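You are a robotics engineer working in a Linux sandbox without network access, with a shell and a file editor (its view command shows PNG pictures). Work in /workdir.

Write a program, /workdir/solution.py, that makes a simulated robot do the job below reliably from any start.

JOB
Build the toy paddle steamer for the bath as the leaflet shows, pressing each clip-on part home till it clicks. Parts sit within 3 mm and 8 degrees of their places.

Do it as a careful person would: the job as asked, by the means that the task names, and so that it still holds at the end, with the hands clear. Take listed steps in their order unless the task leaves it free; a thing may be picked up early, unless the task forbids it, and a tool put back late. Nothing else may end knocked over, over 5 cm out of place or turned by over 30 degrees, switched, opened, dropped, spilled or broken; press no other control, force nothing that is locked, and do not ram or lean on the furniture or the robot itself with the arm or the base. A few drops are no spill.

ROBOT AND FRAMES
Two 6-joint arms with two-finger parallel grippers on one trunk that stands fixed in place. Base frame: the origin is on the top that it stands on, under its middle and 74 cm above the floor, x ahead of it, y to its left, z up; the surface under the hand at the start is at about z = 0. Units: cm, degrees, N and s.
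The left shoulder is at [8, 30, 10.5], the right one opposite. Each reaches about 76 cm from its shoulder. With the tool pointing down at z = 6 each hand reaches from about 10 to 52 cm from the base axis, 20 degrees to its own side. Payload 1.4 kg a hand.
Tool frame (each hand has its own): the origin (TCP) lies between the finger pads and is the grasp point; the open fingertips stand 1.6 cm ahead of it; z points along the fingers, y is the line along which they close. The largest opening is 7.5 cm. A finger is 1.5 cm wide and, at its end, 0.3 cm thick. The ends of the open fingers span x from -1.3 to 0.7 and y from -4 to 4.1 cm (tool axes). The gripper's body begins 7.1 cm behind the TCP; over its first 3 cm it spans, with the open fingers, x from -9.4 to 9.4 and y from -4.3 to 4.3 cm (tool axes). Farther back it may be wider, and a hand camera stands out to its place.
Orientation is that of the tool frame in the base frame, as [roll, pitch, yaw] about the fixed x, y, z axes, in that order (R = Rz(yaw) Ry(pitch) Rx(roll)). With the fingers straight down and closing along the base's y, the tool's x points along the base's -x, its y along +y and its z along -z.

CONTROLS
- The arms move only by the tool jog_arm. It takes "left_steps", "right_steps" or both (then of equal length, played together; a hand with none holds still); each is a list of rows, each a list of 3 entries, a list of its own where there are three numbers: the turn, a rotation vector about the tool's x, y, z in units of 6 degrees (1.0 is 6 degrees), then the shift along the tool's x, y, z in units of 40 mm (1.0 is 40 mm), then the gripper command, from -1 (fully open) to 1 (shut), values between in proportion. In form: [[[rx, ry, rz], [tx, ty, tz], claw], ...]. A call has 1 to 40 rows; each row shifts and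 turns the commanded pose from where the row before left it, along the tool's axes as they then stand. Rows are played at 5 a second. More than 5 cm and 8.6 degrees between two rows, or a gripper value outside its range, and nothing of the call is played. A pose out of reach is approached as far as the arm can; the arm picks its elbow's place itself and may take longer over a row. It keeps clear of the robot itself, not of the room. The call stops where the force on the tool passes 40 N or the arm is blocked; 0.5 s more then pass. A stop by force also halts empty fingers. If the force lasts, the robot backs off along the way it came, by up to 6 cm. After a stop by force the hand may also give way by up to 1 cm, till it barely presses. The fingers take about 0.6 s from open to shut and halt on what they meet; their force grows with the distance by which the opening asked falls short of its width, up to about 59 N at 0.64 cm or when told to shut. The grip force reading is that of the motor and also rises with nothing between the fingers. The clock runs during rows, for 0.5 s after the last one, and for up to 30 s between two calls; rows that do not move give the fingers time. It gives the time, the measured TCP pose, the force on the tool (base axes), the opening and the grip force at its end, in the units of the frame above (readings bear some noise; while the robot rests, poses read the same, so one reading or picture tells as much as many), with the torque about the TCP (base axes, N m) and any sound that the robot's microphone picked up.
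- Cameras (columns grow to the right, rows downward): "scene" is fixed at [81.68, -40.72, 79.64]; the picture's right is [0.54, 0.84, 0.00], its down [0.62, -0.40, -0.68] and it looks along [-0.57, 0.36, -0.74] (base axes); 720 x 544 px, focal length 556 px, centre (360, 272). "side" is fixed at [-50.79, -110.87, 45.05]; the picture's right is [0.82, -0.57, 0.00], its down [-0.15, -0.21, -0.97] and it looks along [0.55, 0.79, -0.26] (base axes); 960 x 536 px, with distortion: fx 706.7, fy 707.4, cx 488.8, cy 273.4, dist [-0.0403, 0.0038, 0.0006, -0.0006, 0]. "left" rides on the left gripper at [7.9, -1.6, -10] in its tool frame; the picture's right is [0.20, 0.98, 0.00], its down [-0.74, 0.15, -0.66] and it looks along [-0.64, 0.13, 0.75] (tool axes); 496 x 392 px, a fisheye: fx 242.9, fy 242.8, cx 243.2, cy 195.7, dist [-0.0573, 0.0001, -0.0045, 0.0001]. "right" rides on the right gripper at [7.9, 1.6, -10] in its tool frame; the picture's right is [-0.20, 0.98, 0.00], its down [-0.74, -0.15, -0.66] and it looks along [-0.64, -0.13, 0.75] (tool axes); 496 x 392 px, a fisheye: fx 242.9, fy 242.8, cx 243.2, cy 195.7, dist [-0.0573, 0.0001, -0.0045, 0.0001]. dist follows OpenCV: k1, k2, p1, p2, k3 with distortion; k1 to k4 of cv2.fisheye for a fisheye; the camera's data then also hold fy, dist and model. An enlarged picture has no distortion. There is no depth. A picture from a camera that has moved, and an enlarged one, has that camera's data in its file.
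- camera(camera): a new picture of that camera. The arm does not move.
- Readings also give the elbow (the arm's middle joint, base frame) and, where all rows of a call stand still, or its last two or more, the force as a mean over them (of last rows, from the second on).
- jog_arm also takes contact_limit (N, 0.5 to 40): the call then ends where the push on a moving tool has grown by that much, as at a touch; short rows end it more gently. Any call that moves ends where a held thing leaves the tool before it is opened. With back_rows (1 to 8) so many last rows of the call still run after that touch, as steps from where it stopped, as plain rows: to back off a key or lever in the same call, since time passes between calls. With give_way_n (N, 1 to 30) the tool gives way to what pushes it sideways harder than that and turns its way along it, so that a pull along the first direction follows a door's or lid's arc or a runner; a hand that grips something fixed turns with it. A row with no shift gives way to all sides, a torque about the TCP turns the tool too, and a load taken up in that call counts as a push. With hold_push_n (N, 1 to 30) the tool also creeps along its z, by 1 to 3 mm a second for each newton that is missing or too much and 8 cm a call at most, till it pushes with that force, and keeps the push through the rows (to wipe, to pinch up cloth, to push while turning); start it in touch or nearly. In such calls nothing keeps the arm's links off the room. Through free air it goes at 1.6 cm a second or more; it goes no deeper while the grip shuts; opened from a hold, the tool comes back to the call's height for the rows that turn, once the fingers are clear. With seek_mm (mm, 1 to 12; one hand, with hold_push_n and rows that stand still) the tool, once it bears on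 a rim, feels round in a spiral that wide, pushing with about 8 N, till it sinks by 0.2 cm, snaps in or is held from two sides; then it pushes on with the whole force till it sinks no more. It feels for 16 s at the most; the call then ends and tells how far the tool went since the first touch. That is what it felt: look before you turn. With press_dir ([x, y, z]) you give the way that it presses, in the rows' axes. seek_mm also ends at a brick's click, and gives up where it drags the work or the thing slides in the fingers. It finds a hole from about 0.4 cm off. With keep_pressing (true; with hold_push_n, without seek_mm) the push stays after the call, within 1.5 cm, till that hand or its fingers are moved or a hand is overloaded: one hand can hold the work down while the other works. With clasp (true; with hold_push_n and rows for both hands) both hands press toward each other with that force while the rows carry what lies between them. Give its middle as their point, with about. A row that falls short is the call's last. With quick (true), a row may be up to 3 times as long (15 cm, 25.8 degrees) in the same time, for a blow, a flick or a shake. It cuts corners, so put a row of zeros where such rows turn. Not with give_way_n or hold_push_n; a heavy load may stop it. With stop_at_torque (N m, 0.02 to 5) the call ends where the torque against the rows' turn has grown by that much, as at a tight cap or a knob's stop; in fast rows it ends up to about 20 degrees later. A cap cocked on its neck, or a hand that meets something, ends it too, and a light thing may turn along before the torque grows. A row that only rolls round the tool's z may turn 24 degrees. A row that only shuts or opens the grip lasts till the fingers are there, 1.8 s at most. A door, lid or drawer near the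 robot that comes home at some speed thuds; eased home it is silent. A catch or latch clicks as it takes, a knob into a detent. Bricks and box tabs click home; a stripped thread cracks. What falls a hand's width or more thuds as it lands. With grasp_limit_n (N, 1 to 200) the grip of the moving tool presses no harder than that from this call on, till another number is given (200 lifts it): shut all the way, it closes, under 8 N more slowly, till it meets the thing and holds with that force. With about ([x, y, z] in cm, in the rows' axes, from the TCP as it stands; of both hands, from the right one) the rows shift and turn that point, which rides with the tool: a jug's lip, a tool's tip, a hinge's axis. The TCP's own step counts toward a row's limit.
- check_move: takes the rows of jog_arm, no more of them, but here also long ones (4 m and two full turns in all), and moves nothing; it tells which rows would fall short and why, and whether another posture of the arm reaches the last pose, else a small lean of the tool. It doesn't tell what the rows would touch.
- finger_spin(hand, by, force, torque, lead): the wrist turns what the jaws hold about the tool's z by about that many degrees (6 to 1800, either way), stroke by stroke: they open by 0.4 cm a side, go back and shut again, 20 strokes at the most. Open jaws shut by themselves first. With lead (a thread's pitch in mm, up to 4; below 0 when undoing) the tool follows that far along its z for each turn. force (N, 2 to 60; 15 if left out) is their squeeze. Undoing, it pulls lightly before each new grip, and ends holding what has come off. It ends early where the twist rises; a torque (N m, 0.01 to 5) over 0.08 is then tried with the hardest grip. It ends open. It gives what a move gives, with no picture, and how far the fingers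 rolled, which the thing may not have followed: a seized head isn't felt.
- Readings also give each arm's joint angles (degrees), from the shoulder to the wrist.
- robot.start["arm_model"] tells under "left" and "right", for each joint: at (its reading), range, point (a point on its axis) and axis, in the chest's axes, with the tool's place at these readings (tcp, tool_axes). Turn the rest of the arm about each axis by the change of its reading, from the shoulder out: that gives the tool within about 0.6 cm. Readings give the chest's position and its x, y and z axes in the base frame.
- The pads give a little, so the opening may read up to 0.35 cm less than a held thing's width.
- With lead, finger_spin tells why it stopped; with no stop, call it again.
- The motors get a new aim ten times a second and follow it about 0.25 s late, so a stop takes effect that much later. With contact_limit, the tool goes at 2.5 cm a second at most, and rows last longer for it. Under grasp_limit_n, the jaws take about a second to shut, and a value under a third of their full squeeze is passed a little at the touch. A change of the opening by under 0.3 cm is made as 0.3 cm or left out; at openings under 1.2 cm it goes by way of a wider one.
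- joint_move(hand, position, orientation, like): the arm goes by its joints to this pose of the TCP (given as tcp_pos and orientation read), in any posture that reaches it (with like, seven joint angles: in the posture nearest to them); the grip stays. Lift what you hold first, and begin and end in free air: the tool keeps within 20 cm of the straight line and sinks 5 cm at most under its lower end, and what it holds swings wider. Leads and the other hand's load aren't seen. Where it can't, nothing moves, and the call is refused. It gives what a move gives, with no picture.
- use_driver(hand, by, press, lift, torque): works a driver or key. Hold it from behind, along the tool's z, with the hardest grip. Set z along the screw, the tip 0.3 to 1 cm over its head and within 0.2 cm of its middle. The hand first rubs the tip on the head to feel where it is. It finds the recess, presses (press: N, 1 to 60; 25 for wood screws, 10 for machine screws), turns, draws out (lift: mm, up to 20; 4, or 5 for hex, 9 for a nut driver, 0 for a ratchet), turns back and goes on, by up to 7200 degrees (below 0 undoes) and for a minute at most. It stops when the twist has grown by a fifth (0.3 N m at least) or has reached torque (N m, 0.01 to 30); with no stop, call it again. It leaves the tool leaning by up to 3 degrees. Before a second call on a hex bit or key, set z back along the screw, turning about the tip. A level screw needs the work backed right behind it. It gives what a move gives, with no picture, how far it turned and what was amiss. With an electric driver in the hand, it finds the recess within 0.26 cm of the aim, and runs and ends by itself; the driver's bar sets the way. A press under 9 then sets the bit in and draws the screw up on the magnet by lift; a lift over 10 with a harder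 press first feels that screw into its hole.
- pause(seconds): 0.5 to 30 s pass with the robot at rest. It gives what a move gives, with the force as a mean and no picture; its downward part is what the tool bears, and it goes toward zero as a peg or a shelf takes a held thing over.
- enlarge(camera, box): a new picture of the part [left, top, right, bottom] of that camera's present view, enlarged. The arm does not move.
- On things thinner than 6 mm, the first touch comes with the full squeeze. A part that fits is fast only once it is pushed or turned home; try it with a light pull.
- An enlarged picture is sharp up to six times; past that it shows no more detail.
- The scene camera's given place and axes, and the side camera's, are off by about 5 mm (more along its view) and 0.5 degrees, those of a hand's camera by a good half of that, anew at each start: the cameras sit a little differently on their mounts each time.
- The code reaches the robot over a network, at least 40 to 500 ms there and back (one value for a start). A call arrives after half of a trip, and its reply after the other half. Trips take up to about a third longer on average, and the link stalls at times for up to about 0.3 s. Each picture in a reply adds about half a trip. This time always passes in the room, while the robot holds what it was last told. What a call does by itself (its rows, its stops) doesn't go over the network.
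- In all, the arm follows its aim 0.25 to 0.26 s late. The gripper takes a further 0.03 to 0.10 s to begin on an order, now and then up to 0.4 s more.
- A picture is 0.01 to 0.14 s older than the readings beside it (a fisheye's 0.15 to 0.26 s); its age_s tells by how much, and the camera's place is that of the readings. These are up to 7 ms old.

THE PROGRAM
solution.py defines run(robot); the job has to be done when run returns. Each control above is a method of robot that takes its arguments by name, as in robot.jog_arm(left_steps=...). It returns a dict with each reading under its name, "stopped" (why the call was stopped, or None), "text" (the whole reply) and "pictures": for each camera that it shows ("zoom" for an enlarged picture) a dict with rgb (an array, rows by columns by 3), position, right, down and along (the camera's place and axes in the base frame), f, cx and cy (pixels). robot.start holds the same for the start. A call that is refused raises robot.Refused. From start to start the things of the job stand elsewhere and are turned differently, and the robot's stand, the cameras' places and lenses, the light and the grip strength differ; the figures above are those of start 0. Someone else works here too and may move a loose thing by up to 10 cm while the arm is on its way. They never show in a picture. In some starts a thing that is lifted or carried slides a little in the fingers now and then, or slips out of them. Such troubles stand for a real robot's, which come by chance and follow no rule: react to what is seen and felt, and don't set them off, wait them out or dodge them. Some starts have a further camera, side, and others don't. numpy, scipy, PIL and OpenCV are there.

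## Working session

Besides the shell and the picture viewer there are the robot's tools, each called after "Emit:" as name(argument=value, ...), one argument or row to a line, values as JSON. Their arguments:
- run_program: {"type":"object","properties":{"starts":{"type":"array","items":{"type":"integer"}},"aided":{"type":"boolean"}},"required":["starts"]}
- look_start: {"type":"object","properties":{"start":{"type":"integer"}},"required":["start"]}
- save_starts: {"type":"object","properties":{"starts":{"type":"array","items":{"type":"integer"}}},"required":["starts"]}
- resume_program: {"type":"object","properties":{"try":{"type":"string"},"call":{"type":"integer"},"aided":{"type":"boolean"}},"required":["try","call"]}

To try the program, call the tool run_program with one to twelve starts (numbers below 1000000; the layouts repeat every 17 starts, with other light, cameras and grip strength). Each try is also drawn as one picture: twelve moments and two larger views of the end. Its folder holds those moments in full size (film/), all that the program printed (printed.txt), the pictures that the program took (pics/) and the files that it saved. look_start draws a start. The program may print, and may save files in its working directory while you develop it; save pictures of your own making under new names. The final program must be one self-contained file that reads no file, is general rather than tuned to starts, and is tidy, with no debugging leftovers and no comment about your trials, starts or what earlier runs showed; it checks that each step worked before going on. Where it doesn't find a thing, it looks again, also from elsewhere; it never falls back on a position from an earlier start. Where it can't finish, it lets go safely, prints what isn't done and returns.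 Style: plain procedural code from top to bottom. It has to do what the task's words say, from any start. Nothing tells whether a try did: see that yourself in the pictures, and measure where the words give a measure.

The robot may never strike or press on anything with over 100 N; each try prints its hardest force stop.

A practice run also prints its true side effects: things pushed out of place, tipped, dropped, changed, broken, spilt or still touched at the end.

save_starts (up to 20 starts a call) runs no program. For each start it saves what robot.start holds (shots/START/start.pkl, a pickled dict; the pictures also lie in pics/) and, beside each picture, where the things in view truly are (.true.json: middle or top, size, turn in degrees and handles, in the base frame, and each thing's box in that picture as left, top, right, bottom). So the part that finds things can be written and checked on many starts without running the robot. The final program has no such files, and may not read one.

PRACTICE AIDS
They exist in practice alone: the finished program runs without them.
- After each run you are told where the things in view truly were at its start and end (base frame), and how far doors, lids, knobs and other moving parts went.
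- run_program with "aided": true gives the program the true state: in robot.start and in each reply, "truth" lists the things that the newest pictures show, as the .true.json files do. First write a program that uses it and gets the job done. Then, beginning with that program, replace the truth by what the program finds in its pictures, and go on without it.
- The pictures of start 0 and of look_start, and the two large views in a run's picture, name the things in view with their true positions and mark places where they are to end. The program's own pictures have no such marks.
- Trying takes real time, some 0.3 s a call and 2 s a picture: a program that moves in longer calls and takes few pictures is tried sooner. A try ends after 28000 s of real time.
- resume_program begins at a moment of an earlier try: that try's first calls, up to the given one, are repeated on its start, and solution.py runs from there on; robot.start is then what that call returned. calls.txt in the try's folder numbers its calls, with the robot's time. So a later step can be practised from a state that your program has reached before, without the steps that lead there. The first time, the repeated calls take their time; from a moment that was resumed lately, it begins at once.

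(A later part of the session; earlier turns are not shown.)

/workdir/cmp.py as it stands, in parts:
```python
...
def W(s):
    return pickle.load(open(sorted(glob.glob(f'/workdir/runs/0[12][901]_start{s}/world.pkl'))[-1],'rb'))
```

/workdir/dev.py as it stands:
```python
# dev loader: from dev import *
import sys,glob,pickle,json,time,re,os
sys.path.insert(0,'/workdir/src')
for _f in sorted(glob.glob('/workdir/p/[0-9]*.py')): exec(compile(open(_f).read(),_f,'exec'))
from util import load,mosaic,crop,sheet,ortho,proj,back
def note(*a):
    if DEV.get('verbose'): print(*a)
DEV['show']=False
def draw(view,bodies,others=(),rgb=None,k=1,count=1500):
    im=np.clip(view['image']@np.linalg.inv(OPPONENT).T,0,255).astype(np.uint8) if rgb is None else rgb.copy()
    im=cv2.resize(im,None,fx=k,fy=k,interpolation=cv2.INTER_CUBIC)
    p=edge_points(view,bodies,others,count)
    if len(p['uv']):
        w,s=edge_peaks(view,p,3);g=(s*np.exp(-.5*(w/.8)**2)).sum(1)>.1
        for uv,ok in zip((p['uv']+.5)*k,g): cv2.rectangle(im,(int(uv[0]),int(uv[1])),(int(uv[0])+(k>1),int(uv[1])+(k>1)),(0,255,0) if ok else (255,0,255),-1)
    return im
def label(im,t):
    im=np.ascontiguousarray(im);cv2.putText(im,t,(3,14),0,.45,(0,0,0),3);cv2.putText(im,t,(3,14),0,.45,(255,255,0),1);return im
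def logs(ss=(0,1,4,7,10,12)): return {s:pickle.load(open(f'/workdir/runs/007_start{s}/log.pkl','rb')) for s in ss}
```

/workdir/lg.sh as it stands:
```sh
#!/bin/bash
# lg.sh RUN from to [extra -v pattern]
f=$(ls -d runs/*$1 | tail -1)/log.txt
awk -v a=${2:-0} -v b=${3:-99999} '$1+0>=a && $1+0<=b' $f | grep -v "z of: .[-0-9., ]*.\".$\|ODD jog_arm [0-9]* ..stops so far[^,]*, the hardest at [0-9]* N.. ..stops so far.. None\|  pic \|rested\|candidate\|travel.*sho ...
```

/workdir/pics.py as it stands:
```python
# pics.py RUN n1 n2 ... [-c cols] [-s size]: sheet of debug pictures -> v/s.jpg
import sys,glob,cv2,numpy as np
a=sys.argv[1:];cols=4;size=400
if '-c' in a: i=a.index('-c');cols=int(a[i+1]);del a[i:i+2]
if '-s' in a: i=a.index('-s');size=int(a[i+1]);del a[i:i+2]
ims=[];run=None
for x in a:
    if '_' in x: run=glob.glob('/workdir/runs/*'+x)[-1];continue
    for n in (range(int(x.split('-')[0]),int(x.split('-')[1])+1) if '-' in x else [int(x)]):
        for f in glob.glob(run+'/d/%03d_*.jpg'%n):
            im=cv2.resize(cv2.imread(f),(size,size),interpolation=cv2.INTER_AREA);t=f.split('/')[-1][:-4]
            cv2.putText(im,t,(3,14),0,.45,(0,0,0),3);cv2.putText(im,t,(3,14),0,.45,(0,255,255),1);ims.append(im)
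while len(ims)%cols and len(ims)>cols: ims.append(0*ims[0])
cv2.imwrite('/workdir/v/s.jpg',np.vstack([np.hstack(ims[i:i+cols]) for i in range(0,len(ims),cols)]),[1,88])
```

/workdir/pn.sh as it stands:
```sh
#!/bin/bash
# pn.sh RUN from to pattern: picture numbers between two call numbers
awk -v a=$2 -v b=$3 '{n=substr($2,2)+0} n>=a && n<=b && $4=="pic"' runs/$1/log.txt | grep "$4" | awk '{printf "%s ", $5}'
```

```bash
cd /workdir && cat sm.py | head -50; python sm.py 030; python sm.py 029 1 6 9; for r in runs/029_start* runs/030_start*; do awk -v r=$r '/STEP/{k=$6} /touch \[/{t=$0} /SEEK/{s=$0} /sought/{print r,k,t; print "      ", s; print "      ",$0}' $r/log.txt | sed -E 's/ c[0-9]+ / /; s/\[ +/[/g; s/  +/ /g; s/runs.//' | grep -v roof | cut -c1-150; done | head -60
```

```text
# sm.py RUN [starts]: one line per step
import sys,glob,re
for d in sorted(glob.glob('/workdir/runs/%s_start*'%sys.argv[1]),key=lambda d:int(d.split('start')[1])):
    if sys.argv[2:] and d.split('start')[1] not in sys.argv[2:]: continue
    print('==',d.split('/')[-1]);cur=None;out=[]
    for l in open(d+'/log.txt'):
        m=re.match(r'\s*([\d.]+) #(\d+) c\d+ (.*)',l)
        if not m: continue
        t,n,x=float(m[1]),int(m[2]),m[3].strip()
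        if x.startswith('STEP'): cur=['%d %s:'%(t,x.split()[2])];out.append(cur)
        if cur is None: continue
        if x.startswith('plan '): w=x.split();cur.append(('P' if w[1] in cur[0] else 'p'+w[1][:4])+'%.0f'%float(w[9])+('' if ' end 0 ' in x else 's'))
        elif x.startswith('MISS'): cur.append('m')
        elif x.startswith('SEEK'): cur.append('S')
        elif x.startswith('DROPPED'): cur.append('DROP')
        elif x.startswith('PUSH'): cur.append('PUSH')
        elif x.startswith('TRAVEL CUT'): cur.append('cut')
        elif x.startswith('allowed?') and 'short' in x: cur.append('na')
        elif x.startswith('LOST'): cur.append('LOST-'+x.split()[1][:4])
        elif x.startswith('BLOCKED'): cur.append('BLK')
        elif x.startswith('NO PLAN'): cur.append('NP')
        elif x.startswith('PUT BACK'): cur.append('PB')
        elif x.startswith('closed'): cur.append('g' if abs(float(x.split()[2])-float(x.split()[4]))<.35 else 'G!')
        elif x.startswith('IS ON'): cur.append('on?')
        elif x.startswith('press plan'): cur.append('PRESS')
        elif x.startswith('RESULT'): cur.append('OK' if x.split()[2]=='True' else 'FAIL')
        elif x.startswith('Traceback'): cur.append('CRASH')
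        elif x.startswith('ODD'):
            if 'snap' in x: cur.append('SNAP')
            if 'pop' in x and 'heard: pop' in x: cur.append('POP')
            if 'out of reach' in x: cur.append('oor')
            if 'thud' in x: cur.append('THUD')
            if 'passed its limit' in x or 'blocked' in x: cur.append('STOP@%d'%t)
            if 'left the tool' in x: cur.append('SLIP')
    for c in out:
        s=' '.join(c)
        if not re.fullmatch(r'\d+ \w+: (P\d+s? )+g (SNAP )?on\? OK',s): print('  ',s[:200])
== 030_start0
   304 deck: P3 g m S m S m S on? OK
   478 lantern: P3 P4 g m S SNAP on? OK
   554 barrel: P5s g P2 g on? OK
   643 knob: P8 g m S m SNAP on? OK
   868 guard: P6s P8 G! P8s g P2 g SNAP on? OK
   976 wheelhouse: P6s g P4s g P2 g SNAP on? OK
   1099 funnel: P8 P3 P8 P4 g m SNAP on? OK
   1283 ring: NP NP PUSH P5 g on? OK
   1379 roof: P3 g on? PRESS SNAP on? OK
   1460 basket: P2 oor oor BLK P3 g on? OK
   1524 flag: P14s P14s g on? P3 g SNAP on? OK
   1633 look_over: on? on? on?
   1670 ballast: NP NP NP NP NP NP FAIL
== 030_start2
== 030_start3
   266 deck: P4 g m on? OK
   500 knob: P12s P12s P12s P12s g P8 g m S SNAP on? OK
   737 guard: P7s g P2 g SNAP on? OK
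   922 funnel: P4 g m SNAP on? OK
   984 ring: P6 P6 g on? on? OK
   1058 ring: P4 SLIP g on? OK
   1238 flag: P16s P16s g PB P16s P16s g P12s P12s g on? on? P3 g SNAP on? OK
   1462 look_over: on? on? on?
   1495 ballast: NP NP NP NP NP NP FAIL
== 030_start5
   214 ballast: P8s LOST-ball P8s P4 LOST-ball NP NP SLIP cut P6s g P3 g CRASH
== 030_start8
   159 ballast: P5 g PB P3 g m on? OK
   309 deck: P4 g m S on? on? OK
   565 knob: P11s P11s g P9 g SNAP on? OK
   776 guard: P9s g P6s G! P6s g P2 g SNAP on? OK
   1006 funnel: P4 g m S SNAP on? OK
   1077 ring: P4 P7 SLIP g on? OK
   1172 roof: P3 g m S m S m S m S m PB P3 g m S m PB P4 g SNAP on? OK
   1496 basket: P5s g P3 g on? OK
   1587 flag: P13s P13s g PB LOST-flag P13s P13s P16s P16s g P13s P13s P16s P16s g P12s P12s g on? on? P3 g m SNAP S on? OK
   1918 look_over: on? on? on?
   1936 ballast: NP NP NP NP NP NP FAIL
== 030_start12
   214 motor: P3 g m on? OK
   266 ballast: P6s LOST-ball P3 g m on? OK
   385 deck: P4 g m S on? OK
   596 knob: P9s g on? P2 g SNAP on? OK
   686 cabin: P4s g P2 g SNAP on? OK
   778 guard: P7 P5 BLK P7 P6 g SNAP on? OK
   860 guard: P6s g P2 g SNAP on? OK
   1057 funnel: P6s g P3 g m SNAP on? OK
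   1165 ring: P4 P4 SLIP g on? OK
   1215 ring: NP NP PUSH P5 g on? OK
   1298 roof: P4 g m PB P5 g m S m PB STOP@1478 STOP@1480 cut P6 g on? on? LOST-roof NP NP NP NP NP NP FAIL
   1942 basket: P4 g on? on? LOST-bask NP NP NP NP NP NP FAIL
   2540 flag: P17s P17s g P13s P13s g THUD on? on? LOST-flag oor cut NP NP CRASH
== 029_start1
   159 ballast: P5s P5s P5s P5 g m S on? OK
   355 deck: P3 g m on? OK
   477 lantern: P7s g P4 g m S SNAP on? OK
   648 knob: P11s g P8 NP P12s P12s P12s g P11s g P8 g SNAP on? OK
   927 guard: P6s P6s g P3 P6s g SNAP on? OK
   1021 guard: P6s g SLIP cut DROP LOST-guar P2 g SNAP on? OK
   1183 funnel: P8 P3 g m SNAP on? OK
   1360 ring: NP P5 g on? OK
   1475 basket: P5s g P2 g on? PRESS on? PRESS on? P2 g on? PRESS on? PRESS on? OK
== 029_start6
   141 ballast: P5 g m on? OK
   203 shaft: P3 g on? LOST-shaf P2 g on? OK
   294 deck: P3 g m S m S m m S m PB P4 g on? OK
   731 guard: P7 P9s G! P7 P10s g PB P7s P10s g P3 P10s g SNAP on? OK
   971 funnel: P6s P5 g m SNAP on? OK
   1045 funnel: P6s g P4 g m SNAP on? OK
   1293 basket: P3 g on? PRESS on? PRESS on? P2 g on? PRESS on? PRESS on? OK
   1515 flag: P15s P15s g m m on? P6s g on? P2 g SNAP on? OK
== 029_start9
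   191 ballast: NP NP NP NP FAIL
   270 shaft: P3 g on? P2 g on? OK
   380 deck: P3 g m S on? OK
   510 lantern: P7s g P4 g SNAP on? OK
   677 knob: P11s g P8 g SNAP on? OK
   841 guard: P5 P10s G! LOST-guar P6s P10s g P2 P10s g PB P2 P10s g SNAP on? OK
   1127 funnel: P6s P5s P6s P6s g P4 P6s g SNAP on? OK
   1252 funnel: P6s g P4 g SNAP on? OK
   1544 basket: P5 g on? PRESS on? PRESS on? P2 g on? PRESS on? PRESS on? OK
029_start1 ballast 278.5 #202 touch [0.6 0.98 -0.4 ] [-0.16 -0.01 0.43] entry 0.62 aim [0.02 -0.22 -0.07] [4.3 -1.6 3.9]
 296.8 #203 SEEK [0.45 0.06 -0.65] [0.3 -0.9 12.9] tool z [-0.02 -0.51 -0.86]
 296.8 #205 sought [-4.73 0.48 -0.94] [0.04 -0.1 0.04] [0.3 -0.9 12.9]
029_start1 lantern 570.4 #413 touch [1.34 -0.37 0.34] [-0.01 0.06 1.05] entry 1.19 aim [0.02 0.1 -0.02] [1.4 0.9 5.3]
 589.4 #414 SEEK [0.04 0.54 -1.34] [0.2 -7.7 9.9] tool z [-0.2 -0.82 -0.54]
 589.4 #416 sought [-4.07 -0.63 -1.5 ] [-0.01 0.03 0.05] [0.2 -7.7 9.9]
029_start6 deck 337.8 #301 touch [-0.14 0.93 0.08] [0.2 -0.13 1.48] entry 1.84 aim [-0.01 -0.09 -0.16] [3.8 2.3 6.5]
 350.1 #302 SEEK [-0.07 0.17 -0.87] [-0.3 0.3 2.4] tool z [0. 0.23 -0.97]
 350.1 #304 sought [2.86 -1.44 0.55] [-0.23 0.35 1. ] [-0.3 0.3 2.4]
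029_start6 deck 368.1 #321 touch [-0.06 -0.85 -0.08] [-0.11 -0.07 1.9 ] entry 1.84 aim [-0.01 -0.09 -0.16] [3.4 1.1 7.9]
 376.9 #322 SEEK [-0.17 0.24 -0.91] [-4.2 -2.5 -0.3] tool z [0. 0.24 -0.97]
 376.9 #324 sought [2.73 -1.93 0.48] [-0.21 0.31 1.06] [-4.2 -2.5 -0.3]
029_start6 deck 413.1 #359 touch [0.32 0.49 0.2 ] [-0.01 -0.06 1.65] entry 1.84 aim [-0.01 -0.09 -0.16] [4.8 1.7 4.6]
 422.2 #360 SEEK [0.08 0.14 -0.93] [-0.6 0.7 3.6] tool z [-0.02 0.29 -0.96]
 422.2 #362 sought [3.25 -0.5 0.67] [-0.12 0.27 0.99] [-0.6 0.7 3.6]
029_start9 deck 436.2 #314 touch [0.21 -0.01 -0.12] [-0.06 -0.04 1.67] entry 1.84 aim [0.01 -0.12 -0.12] [2.8 1.9 4.7]
 446.1 #315 SEEK [0. 0.29 -1.59] [-5.1 -3.1 -1.1] tool z [0.02 0.1 -1. ]
 446.1 #317 sought [0.03 -0.05 0.16] [0.04 0.04 0.02] [-5.1 -3.1 -1.1]
030_start0 deck 348.4 #290 touch [0.52 -0.37 -0.04] [-0.02 0.01 1.83] entry 1.84 aim [0.04 -0.05 0.03] [3. 3.1 6.9]
 356.4 #291 SEEK [-0.27 0.16 -0.93] [3.7 4.5 5.7] tool z [0.04 -0. -1. ]
 356.4 #293 sought [4.24 -2.76 1.02] [-0.2 0.07 0.95] [3.7 4.5 5.7]
030_start0 deck 376.0 #311 touch [0.78 -0.3 0.09] [-0.02 0.01 1.85] entry 1.84 aim [0.04 -0.05 0.03] [3.7 4. 10.1]
 389.0 #312 SEEK [-0.27 0.41 -0.85] [3.8 5.2 4.8] tool z [-0.01 -0.14 -0.99]
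 389.0 #314 sought [3.83 -0.48 0.68] [-0.19 0.28 0.97] [3.8 5.2 4.8]
030_start0 deck 405.3 #329 touch [0.07 0.55 0.18] [0.06 0.01 1.64] entry 1.84 aim [0.04 -0.05 0.03] [2.9 3.8 7.3]
 423.6 #330 SEEK [-0.1 0.3 -1.64] [2. 3.5 4.2] tool z [0.01 -0.29 -0.96]
 423.6 #332 sought [-0.27 -1.56 0.82] [-0.13 0.07 0.19] [2. 3.5 4.2]
030_start0 lantern 538.3 #427 touch [-0.32 0.04 0.02] [0.06 -0.02 1.12] entry 1.19 aim [0.05 0.08 0.01] [1.1 1.5 5.2]
 543.8 #428 SEEK [-0.05 0.18 -0.99] [-2.7 -0.1 0.5] tool z [-0.25 -0.91 -0.34]
 543.8 #430 sought [-0.03 0.58 0.05] [0. 0.11 0.16] [-2.7 -0.1 0.5]
030_start0 knob 695.4 #536 touch [-0.16 -1.61 0.57] [0.13 -0.02 1.27] entry 1.20 aim [-0.1 -0.01 0.01] [-3.4 0.9 7.8]
 713.4 #537 SEEK [-0.06 0.07 -0.41] [-3.5 -0.2 11.4] tool z [0.88 -0.03 -0.47]
 713.4 #539 sought [-5.95 -1.68 1.67] [-0.07 -0.15 1. ] [-3.5 -0.2 11.4]
030_start12 deck 431.5 #362 touch [-0.02 -0.34 0.37] [-0.06 0.03 1.77] entry 1.84 aim [0.03 -0.09 -0.04] [5.6 -4.7 4.9]
 441.3 #363 SEEK [0.09 0.19 -1.68] [0.4 0.2 2.1] tool z [-0.01 -0.21 -0.98]
 441.3 #365 sought [0.3 -0.32 0.23] [0.07 -0.02 -0.01] [0.4 0.2 2.1]
 1474.3 #1104 SEEK [-0.06 0.23 0.1 ] [-6.8 -6.2 7.6] tool z [0.11 0.35 -0.93]
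 1474.3 #1106 sought [17.88 -4.2 0.22] [-0.26 0.14 0.95] [-6.8 -6.2 7.6]
030_start3 knob 596.3 #455 touch [-0.05 3.46 -0.16] [-0.15 -0.02 1.28] entry 1.20 aim [-0.12 -0.02 0.01] [-1.4 0.7 5. ]
 600.9 #456 SEEK [0.5 0.04 -1.11] [-3. 1.4 2.7] tool z [0.86 0.01 -0.51]
 600.9 #458 sought [-0.47 3.46 1.18] [0.4 -0.1 0.27] [-3. 1.4 2.7]
030_start8 deck 375.0 #321 touch [0.38 -0.07 -0.13] [0.09 -0. 1.66] entry 1.84 aim [0.06 -0.08 -0.09] [2.9 2.2 7.3]
 383.7 #322 SEEK [-0.09 0.24 -1.59] [4.1 2.7 4.8] tool z [-0.01 0.08 -1. ]
 383.7 #324 sought [-0.02 -0.29 0.17] [-0.09 0.38 0.21] [4.1 2.7 4.8]
030_start8 funnel 1059.4 #854 touch [-0.09 -0.42 -0. ] [0.04 -0.05 0.92] entry 1.02 aim [0.02 0.04 -0.05] [-3.6 1.3 5.5]
 1066.7 #855 SEEK [-0.2 0.03 -0.64] [0.4 -1.9 0.7] tool z [0.85 -0.43 -0.31]
 1066.7 #857 sought [1.33 -0.65 -0.65] [-0.07 -0.02 0.25] [0.4 -1.9 0.7]
 1237.0 #978 SEEK [-0.04 0.05 -0.29] [-5. -3.2 8.4] tool z [0.1 0.33 -0.94]
 1237.0 #980 sought [0.88 -0.99 1.21] [-0.09 -0.11 0.57] [-5. -3.2 8.4]
 1263.9 #990 SEEK [-0.06 -0.04 -0.02] [2.5 0. 14.3] tool z [0.13 0.34 -0.93]
 1263.9 #992 sought [1.88 -2.38 0.34] [0.07 0.02 0.79] [2.5 0. 14.3]
 1300.7 #1009 SEEK [-0.09 0.11 -0.13] [-2.3 -2.1 11. ] tool z [0.11 0.33 -0.94]
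 1300.7 #1011 sought [1.12 -1.36 0.03] [-0.06 -0.45 0.62] [-2.3 -2.1 11. ]
 1337.2 #1028 SEEK [-0.04 0.08 -0.14] [-3. -1.4 10.7] tool z [0.1 0.34 -0.93]
 1337.2 #1030 sought [1.83 -1.33 0.97] [-0.1 -0.16 0.58] [-3. -1.4 10.7]
 1421.6 #1085 SEEK [-0.17 -0.24 -0.3 ] [5.4 1.6 8.8] tool z [0.05 0.6 -0.8 ]
 1421.6 #1087 sought [5.77 -3.8 -0.21] [0.01 0.03 0.32] [5.4 1.6 8.8]
030_start8 flag 1906.7 #1413 touch [0.69 -1.26 -0.29] [0.07 0.02 1.18] entry 1.20 aim [0.07 0.11 -0.05] [2.5 0.9 9.2]
 1913.5 #1414 SEEK [-0.19 -0.09 -0.88] [-0.6 0.1 4.3] tool z [0.22 0.38 -0.9 ]
 1913.5 #1416 sought [-0.02 -0.66 -0.32] [0.06 0.07 0.26] [-0.6 0.1 4.3]
```

```bash
cd /workdir && W=175 ./lg.sh 030_start8 1586 1860 '   down\|allowed? every\|ODD\|identify\|locate\|lead\|settled\|boat support' | head -90
```

```text
1587.5 #1224 refit basket support 0.80 n 416 [0.15 -0.45 -0. ] [0.02 -0.01 0.07]
1587.5 #1224 IS ON? basket 0.80 free 0.80 colour 0.93 [0.16 -0.45 -0. ] [0.02 -0.01 0.07] True False
1587.5 #1224 RESULT basket True fast False 10 0
1587.5 #1224 saved w18.pkl call 1224
1587.5 #1224 STEP 18 flag rss ['203944', '186776']
1587.5 #1224 plan flag take 4.27 (best 1.74) put 4.35 total 13.39 (seat best 2.18) h 1 g 3075 1.39 end 19 510 [42.55 -15.66 13.25] 1.00
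1587.5 #1224 plan flag take 4.27 (best 1.74) put 4.35 total 13.39 (seat best 2.18) h 1 g 3075 1.39 end 19 510 [42.55 -15.66 13.25] 1.00
1600.6 #1228 refit flag support 0.65 n 476 [0.72 2.64 1.5 ] [-0.01 -0.08 0.02]
1600.6 #1228 off [-0.06 -0.1 2.1 ] gap -0.12 spare 2.2 True
1603.6 #1230 refit flag support 0.59 n 536 [0.76 2.2 1.33] [0.08 0.02 0.05]
1603.6 #1230 off [-0.41 -0.29 0.15] gap -0.14 spare 2.2 True
1606.6 #1232 refit flag support 0.59 n 568 [0.74 1.77 1.12] [-0.09 -0.13 0.04]
1606.6 #1232 off [-0.01 0.1 0.04] gap -0.19 spare 2.2 True
1611.5 #1236 at grasp [0.28 0.56 0.32] [-1.9 -1.6 5.4]
1614.1 #1238 closed gap 1.23 width 1.39 55.60 [2.5 1.8 4.6]
1615.1 #1240 refit flag support 0.48 n 467 [-6.21 2.13 2.66] [0.08 -0.03 0.15]
1615.1 #1240 grip off plan [0.1 8.96 -0.31] [0.58 -0.02 -0.37]
1615.1 #1240 suited turn 0.16 gap 0.30 free 10.6
1621.6 #1243 refit flag support 0.59 n 373 [-1.65 5.52 -79.94] [-0.63 -1.31 -0.03]
1621.6 #1243 suited turn 1.29 gap 0.30 free -43.5
1621.6 #1243 PUT BACK flag inf
1628.7 #1246 refit flag support 0.59 n 300 [-0.19 0.12 0.22] [0.06 0.11 -0.03]
1628.7 #1246 suited turn 1.29 gap 0.19 free 53.7
1639.9 #1256 refit flag support 0.39 n 457 [-8.87 4.1 -2.97] [-0.52 -0.91 0.66]
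1639.9 #1256 LOST flag
1639.9 #1256 FIND flag [35.74 19.54 2.44]
1653.6 #1262 plan flag take 4.36 (best 1.68) put 4.34 total 13.45 (seat best 2.18) h 1 g 3075 1.39 end 19 510 [42.55 -15.66 13.25] 1.00
1653.6 #1262 plan flag take 4.36 (best 1.68) put 4.34 total 13.45 (seat best 2.18) h 1 g 3075 1.39 end 19 510 [42.55 -15.66 13.25] 1.00
1675.2 #1267 refit flag support 0.67 n 568 [0.8 2.5 -0.47] [0.06 -0.07 -0.01]
1675.2 #1267 off [-0.34 -0.15 1.88] gap -0.22 spare 2.2 True
1675.2 #1267 plan flag take 1.72 (best 1.72) put 1.77 total 16.40 (seat best 2.17) h 0 g 4379 2.00 end 240 510 [28.32 -2.92 1.6 ] -0.00
1675.2 #1267 plan flag take 1.72 (best 1.72) put 1.77 total 16.40 (seat best 2.17) h 0 g 4379 2.00 end 240 510 [28.32 -2.92 1.6 ] -0.00
1697.7 #1272 refit flag support 0.85 n 499 [0.6 -2.5 0.32] [0.05 0.12 -0.1 ]
1697.7 #1272 off [-0.21 0.21 1.98] gap 0.20 spare 2.2 True
1700.8 #1274 refit flag support 0.81 n 504 [1.02 1.63 -0.09] [0.08 -0.04 -0.03]
1700.8 #1274 off [0.08 0.68 -0.2 ] gap 0.23 spare 1.9 True
1703.7 #1276 refit flag support 0.82 n 465 [-0.24 -0.91 0.15] [0.04 -0.02 -0.1 ]
1703.7 #1276 off [-0.08 0.01 -0.01] gap 0.18 spare 1.9 True
1707.5 #1279 at grasp [-0.03 -0.03 -0.01] [0.3 -0.5 1.5]
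1709.9 #1281 closed gap 1.92 width 2.00 59.90 [-4.1 2.5 0.8]
1711.0 #1283 refit flag support 0.80 n 421 [-2.61 -5.93 -0.39] [0.07 -0.04 -0.11]
1711.0 #1283 grip off plan [0.27 -6.41 0.26] [-0.04 -0.02 0.08]
1711.0 #1283 suited turn 0.11 gap 0.24 free 31.0
1713.7 #1286 refit flag support 0.81 n 418 [0.01 0.23 -0.01] [0.01 -0. -0.01]
1713.7 #1286 suited turn 0.11 gap 0.23 free 31.1
1723.6 #1295 refit flag support 0.83 n 494 [0.68 1.89 0.21] [0.18 -0.19 0.07]
1723.6 #1295 plan flag take 3.52 (best 1.70) put 4.34 total 12.62 (seat best 2.18) h 1 g 3075 1.39 end 19 510 [42.55 -15.66 13.25] 1.00
1723.6 #1295 plan flag take 3.52 (best 1.70) put 4.34 total 12.62 (seat best 2.18) h 1 g 3075 1.39 end 19 510 [42.55 -15.66 13.25] 1.00
1744.9 #1300 refit flag support 0.67 n 568 [0.61 2.13 -0.32] [-0.04 0.28 0.02]
1744.9 #1300 off [-0.17 -0.73 1.95] gap -0.13 spare 2.2 True
1748.0 #1302 refit flag support 0.62 n 536 [0.21 2.31 1.35] [0.08 -0.15 0.03]
1748.0 #1302 off [-0.34 -0.08 -0.12] gap -0.21 spare 2.2 True
1748.0 #1302 plan flag take 1.71 (best 1.71) put 1.70 total 16.33 (seat best 2.18) h 1 g 3895 2.00 end 347 510 [33.64 -18.06 1.6 ] -0.00
1748.0 #1302 plan flag take 1.71 (best 1.71) put 1.70 total 16.33 (seat best 2.18) h 1 g 3895 2.00 end 347 510 [33.64 -18.06 1.6 ] -0.00
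1761.2 #1306 refit flag support 0.83 n 460 [-0.68 -3.9 0.84] [-0.13 0.18 -0.08]
1761.2 #1306 off [-0.2 -0.48 2.19] gap 0.28 spare 2.2 True
1764.3 #1308 refit flag support 0.75 n 435 [-1.39 -1.83 -0.55] [0.14 -0.03 -0.12]
1764.3 #1308 off [-0.37 -0.08 0.01] gap 0.25 spare 2.2 True
1767.1 #1310 refit flag support 0.78 n 399 [-1.87 0.89 -0.31] [-0.11 0.05 0.21]
1767.1 #1310 off [0.09 -0.08 -0.07] gap 0.34 spare 2.2 True
1771.0 #1313 at grasp [-0.02 -0.05 -0.08] [1.9 1.1 0.6]
1773.4 #1315 closed gap 1.92 width 2.00 60.30 [1.8 2.2 1.9]
1774.3 #1317 refit flag support 0.77 n 353 [-0.2 -0.57 0.24] [-0.06 0.01 0.03]
1774.3 #1317 grip off plan [0.03 -0.59 -0.26] [0.02 -0. -0.1 ]
1774.3 #1317 suited turn 0.01 gap 0.19 free 32.5
1777.4 #1320 refit flag support 0.75 n 336 [-1. -0.82 0.05] [0.03 -0.04 -0.08]
1777.4 #1320 suited turn 0.03 gap 0.23 free 31.6
1787.8 #1330 refit flag support 0.76 n 501 [0.93 4.13 -0.98] [0.08 0.13 0.2 ]
1787.8 #1330 plan flag take 2.95 (best 1.66) put 4.34 total 12.05 (seat best 2.18) h 1 g 3075 1.39 end 19 510 [42.55 -15.66 13.25] 1.00
1787.8 #1330 plan flag take 2.95 (best 1.66) put 4.34 total 12.05 (seat best 2.18) h 1 g 3075 1.39 end 19 510 [42.55 -15.66 13.25] 1.00
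1802.0 #1334 refit flag support 0.67 n 572 [1.46 2.08 -0.37] [0. -0.21 -0.06]
1802.0 #1334 off [-0.2 0.04 2. ] gap -0.14 spare 2.2 True
1805.0 #1336 refit flag support 0.62 n 524 [0.82 2.17 1.36] [-0.05 -0.17 0.05]
1805.0 #1336 off [-0.22 -0.05 -0.2 ] gap -0.20 spare 2.2 True
1808.8 #1339 at grasp [0.18 0.2 0.33] [0.3 0.4 4.3]
1811.0 #1341 closed gap 1.17 width 1.39 57.00 [-0.3 -1.2 5.2]
1812.0 #1343 refit flag support 0.61 n 505 [-0.51 -0.13 1.08] [-0.03 -0.08 -0.02]
1812.0 #1343 grip off plan [-0.37 1.98 -0.89] [0.51 -0.03 -0.01]
1812.0 #1343 suited turn 0.04 gap 0.30 free 11.9
1817.4 #1346 refit flag support 0.62 n 537 [0.05 0.21 -0.07] [0.01 -0.01 0.06]
1817.4 #1346 suited turn 0.04 gap 0.30 free 12.1
1820.5 #1348 align [-0.18 0.06 -0.23] [-0.33 0.02 0.31] [-0.4 0.7 1.2] [-0.09 0.48 -0.57 0.05 0.15 -0.26]
1823.3 #1350 align [-0.17 -0.01 -0.36] [0.04 -0.2 -0.04] [-0.2 -0.8 1.6] [0.07 0.52 -0.63 -0.03 0.26 -0.23]
1826.1 #1352 align [-0.19 0.21 0.01] [0.11 -0.05 -0.05] [-0.6 1.2 1.5] [0.1 0.25 -0.25 -0.32 0.39 -0.14]
1828.8 #1354 align [-0.14 0.38 -0.05] [-0.03 -0.03 -0.17] [3.5 -0.3 1.8] [0.08 0.17 -0.26 -0.41 0.49 -0.18]
1833.1 #1359 refit flag support 0.63 n 555 [-0.18 0.36 -0.24] [0. -0. 0.02]
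1833.1 #1360 touch [-0.28 0.25 -0.4 ] [-0.03 -0.02 0.54] entry 1.20 aim [0. 0. 0.] [0.2 -0.4 2.3]
1836.6 #1364 refit flag support 0.57 n 470 [0.61 0.07 -0.48] [0.06 -0.08 0.67]
1836.6 #1364 IS ON? flag 0.56 free 0.57 colour 0.92 [0.5 0.04 -0.47] [0.05 -0.04 0.54] True False
1849.4 #1369 refit flag support 0.69 n 541 [-0.36 -0.09 2.34] [-0.05 0.15 0.54]
```

```bash
cd /workdir && grep -A9 "def flag_shape" p/20_shapes.py; grep -B1 -A12 "^FINGER =" p/20_shapes.py; python pics.py 030_start8 $(./pn.sh 030_start8 1226 1246 'refit_flag') $(./pn.sh 030_start8 1332 1347 'refit_flag') -c 4 -s 400; python - <<'E'
from dev import *
from cmp import W
for s in range(17):
    w=W(s); o=[]
    for p in w['parts']:
        if p['kind'] in('flag','knob','lantern','guard','wheelhouse','cabin','roof','basket','motor') and p['T'] is not None: o.append('%s %d'%(p['kind'][:4],np.degrees(np.arccos(p['T'][2,2]))))
    print(s,o)
E
```

```text
def flag_shape():
    r = 0.695
    return [lathe([(0, 1.2), (0.4, 1.2), (0.4, 0.08), (0.46, 0), (r, 0), (r, 1.12), (r, 1.18), (r, 1.9), (0.565, 2.0),
                   (0, 2.0)], ["purple"] * 5 + ["none"] + ["purple"] * 3),
            slab([(-0.6, 0.5), (-0.6, 1.9), (-2.99, 1.18)], -0.04, 0.04, "purple")]


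MAST_PEG = (33, -10, 0)


# A finger in the tool's frame, with its pad at y = 0: z, then its back and front in x and its inside and outside in y.
FINGER = np.array([(1.33, -0.7, 0.61, 0, 0.24), (-1.6, -3.03, 0.76, 0.05, 0.655), (-5.9, -6.9, 1.0, 0.32, 2.3),
                   (-6.6, -9.4, 1.0, 0.37, 2.3)])


def finger_shape():
    rings = [[(x, y, z) for x in (back, front) for y in (inner, outer)] for z, back, front, inner, outer in FINGER]
    return [convex(a + b, "hand") for a, b in zip(rings, rings[1:])]


0 ['moto 0', 'lant 84', 'knob 102', 'cabi 1', 'guar 0', 'guar 90', 'whee 90', 'roof 21', 'bask 0', 'flag 89']
1 ['moto 19', 'lant 86', 'knob 102', 'cabi 0', 'guar 90', 'guar 89', 'whee 20', 'roof 0', 'bask 0', 'flag 0']
2 ['moto 18', 'lant 86', 'knob 79', 'cabi 0', 'guar 80', 'guar 90', 'whee 0', 'roof 0', 'bask 0', 'flag 89']
3 ['moto 16', 'lant 86', 'knob 102', 'cabi 0', 'guar 0', 'guar 89', 'whee 0', 'roof 0', 'bask 0', 'flag 89']
4 ['moto 0', 'lant 85', 'knob 102', 'cabi 0', 'guar 90', 'guar 90', 'whee 0', 'roof 0', 'bask 0', 'flag 89']
5 ['moto 0', 'lant 86', 'knob 102', 'cabi 0', 'guar 90', 'guar 89', 'whee 0', 'roof 26', 'bask 0', 'flag 89']
6 ['moto 16', 'lant 86', 'knob 102', 'cabi 0', 'guar 89', 'guar 90', 'whee 0', 'roof 0', 'bask 0', 'flag 89']
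7 ['moto 0', 'lant 86', 'knob 102', 'cabi 0', 'guar 0', 'guar 89', 'whee 0', 'roof 151', 'bask 0', 'flag 89']
8 ['moto 0', 'lant 86', 'knob 102', 'cabi 0', 'guar 0', 'guar 90', 'whee 0', 'roof 21', 'bask 0', 'flag 90']
9 ['moto 0', 'lant 86', 'knob 102', 'cabi 0', 'guar 73', 'guar 90', 'whee 0', 'roof 0', 'bask 0', 'flag 0']
10 ['moto 0', 'lant 86', 'knob 102', 'cabi 0', 'guar 90', 'guar 90', 'whee 17', 'roof 0', 'bask 90', 'flag 89']
11 ['moto 23', 'lant 69', 'knob 102', 'cabi 0', 'guar 0', 'guar 89', 'whee 0', 'roof 21', 'bask 0', 'flag 0']
12 ['moto 16', 'lant 86', 'knob 102', 'cabi 0', 'guar 80', 'guar 0', 'whee 22', 'roof 0', 'bask 0', 'flag 89']
13 ['moto 0', 'lant 85', 'knob 91', 'cabi 0', 'guar 0', 'guar 89', 'whee 0', 'roof 90', 'bask 0', 'flag 89']
14 ['moto 0', 'lant 81', 'knob 124', 'cabi 0', 'guar 0', 'guar 89', 'whee 0', 'roof 16', 'bask 0', 'flag 0']
15 ['moto 0', 'lant 86', 'knob 102', 'cabi 0', 'guar 0', 'guar 0', 'whee 17', 'roof 58', 'bask 0', 'flag 0']
16 ['moto 0', 'lant 110', 'knob 110', 'cabi 0', 'guar 89', 'guar 89', 'whee 0', 'roof 0', 'bask 0', 'flag 90']
```

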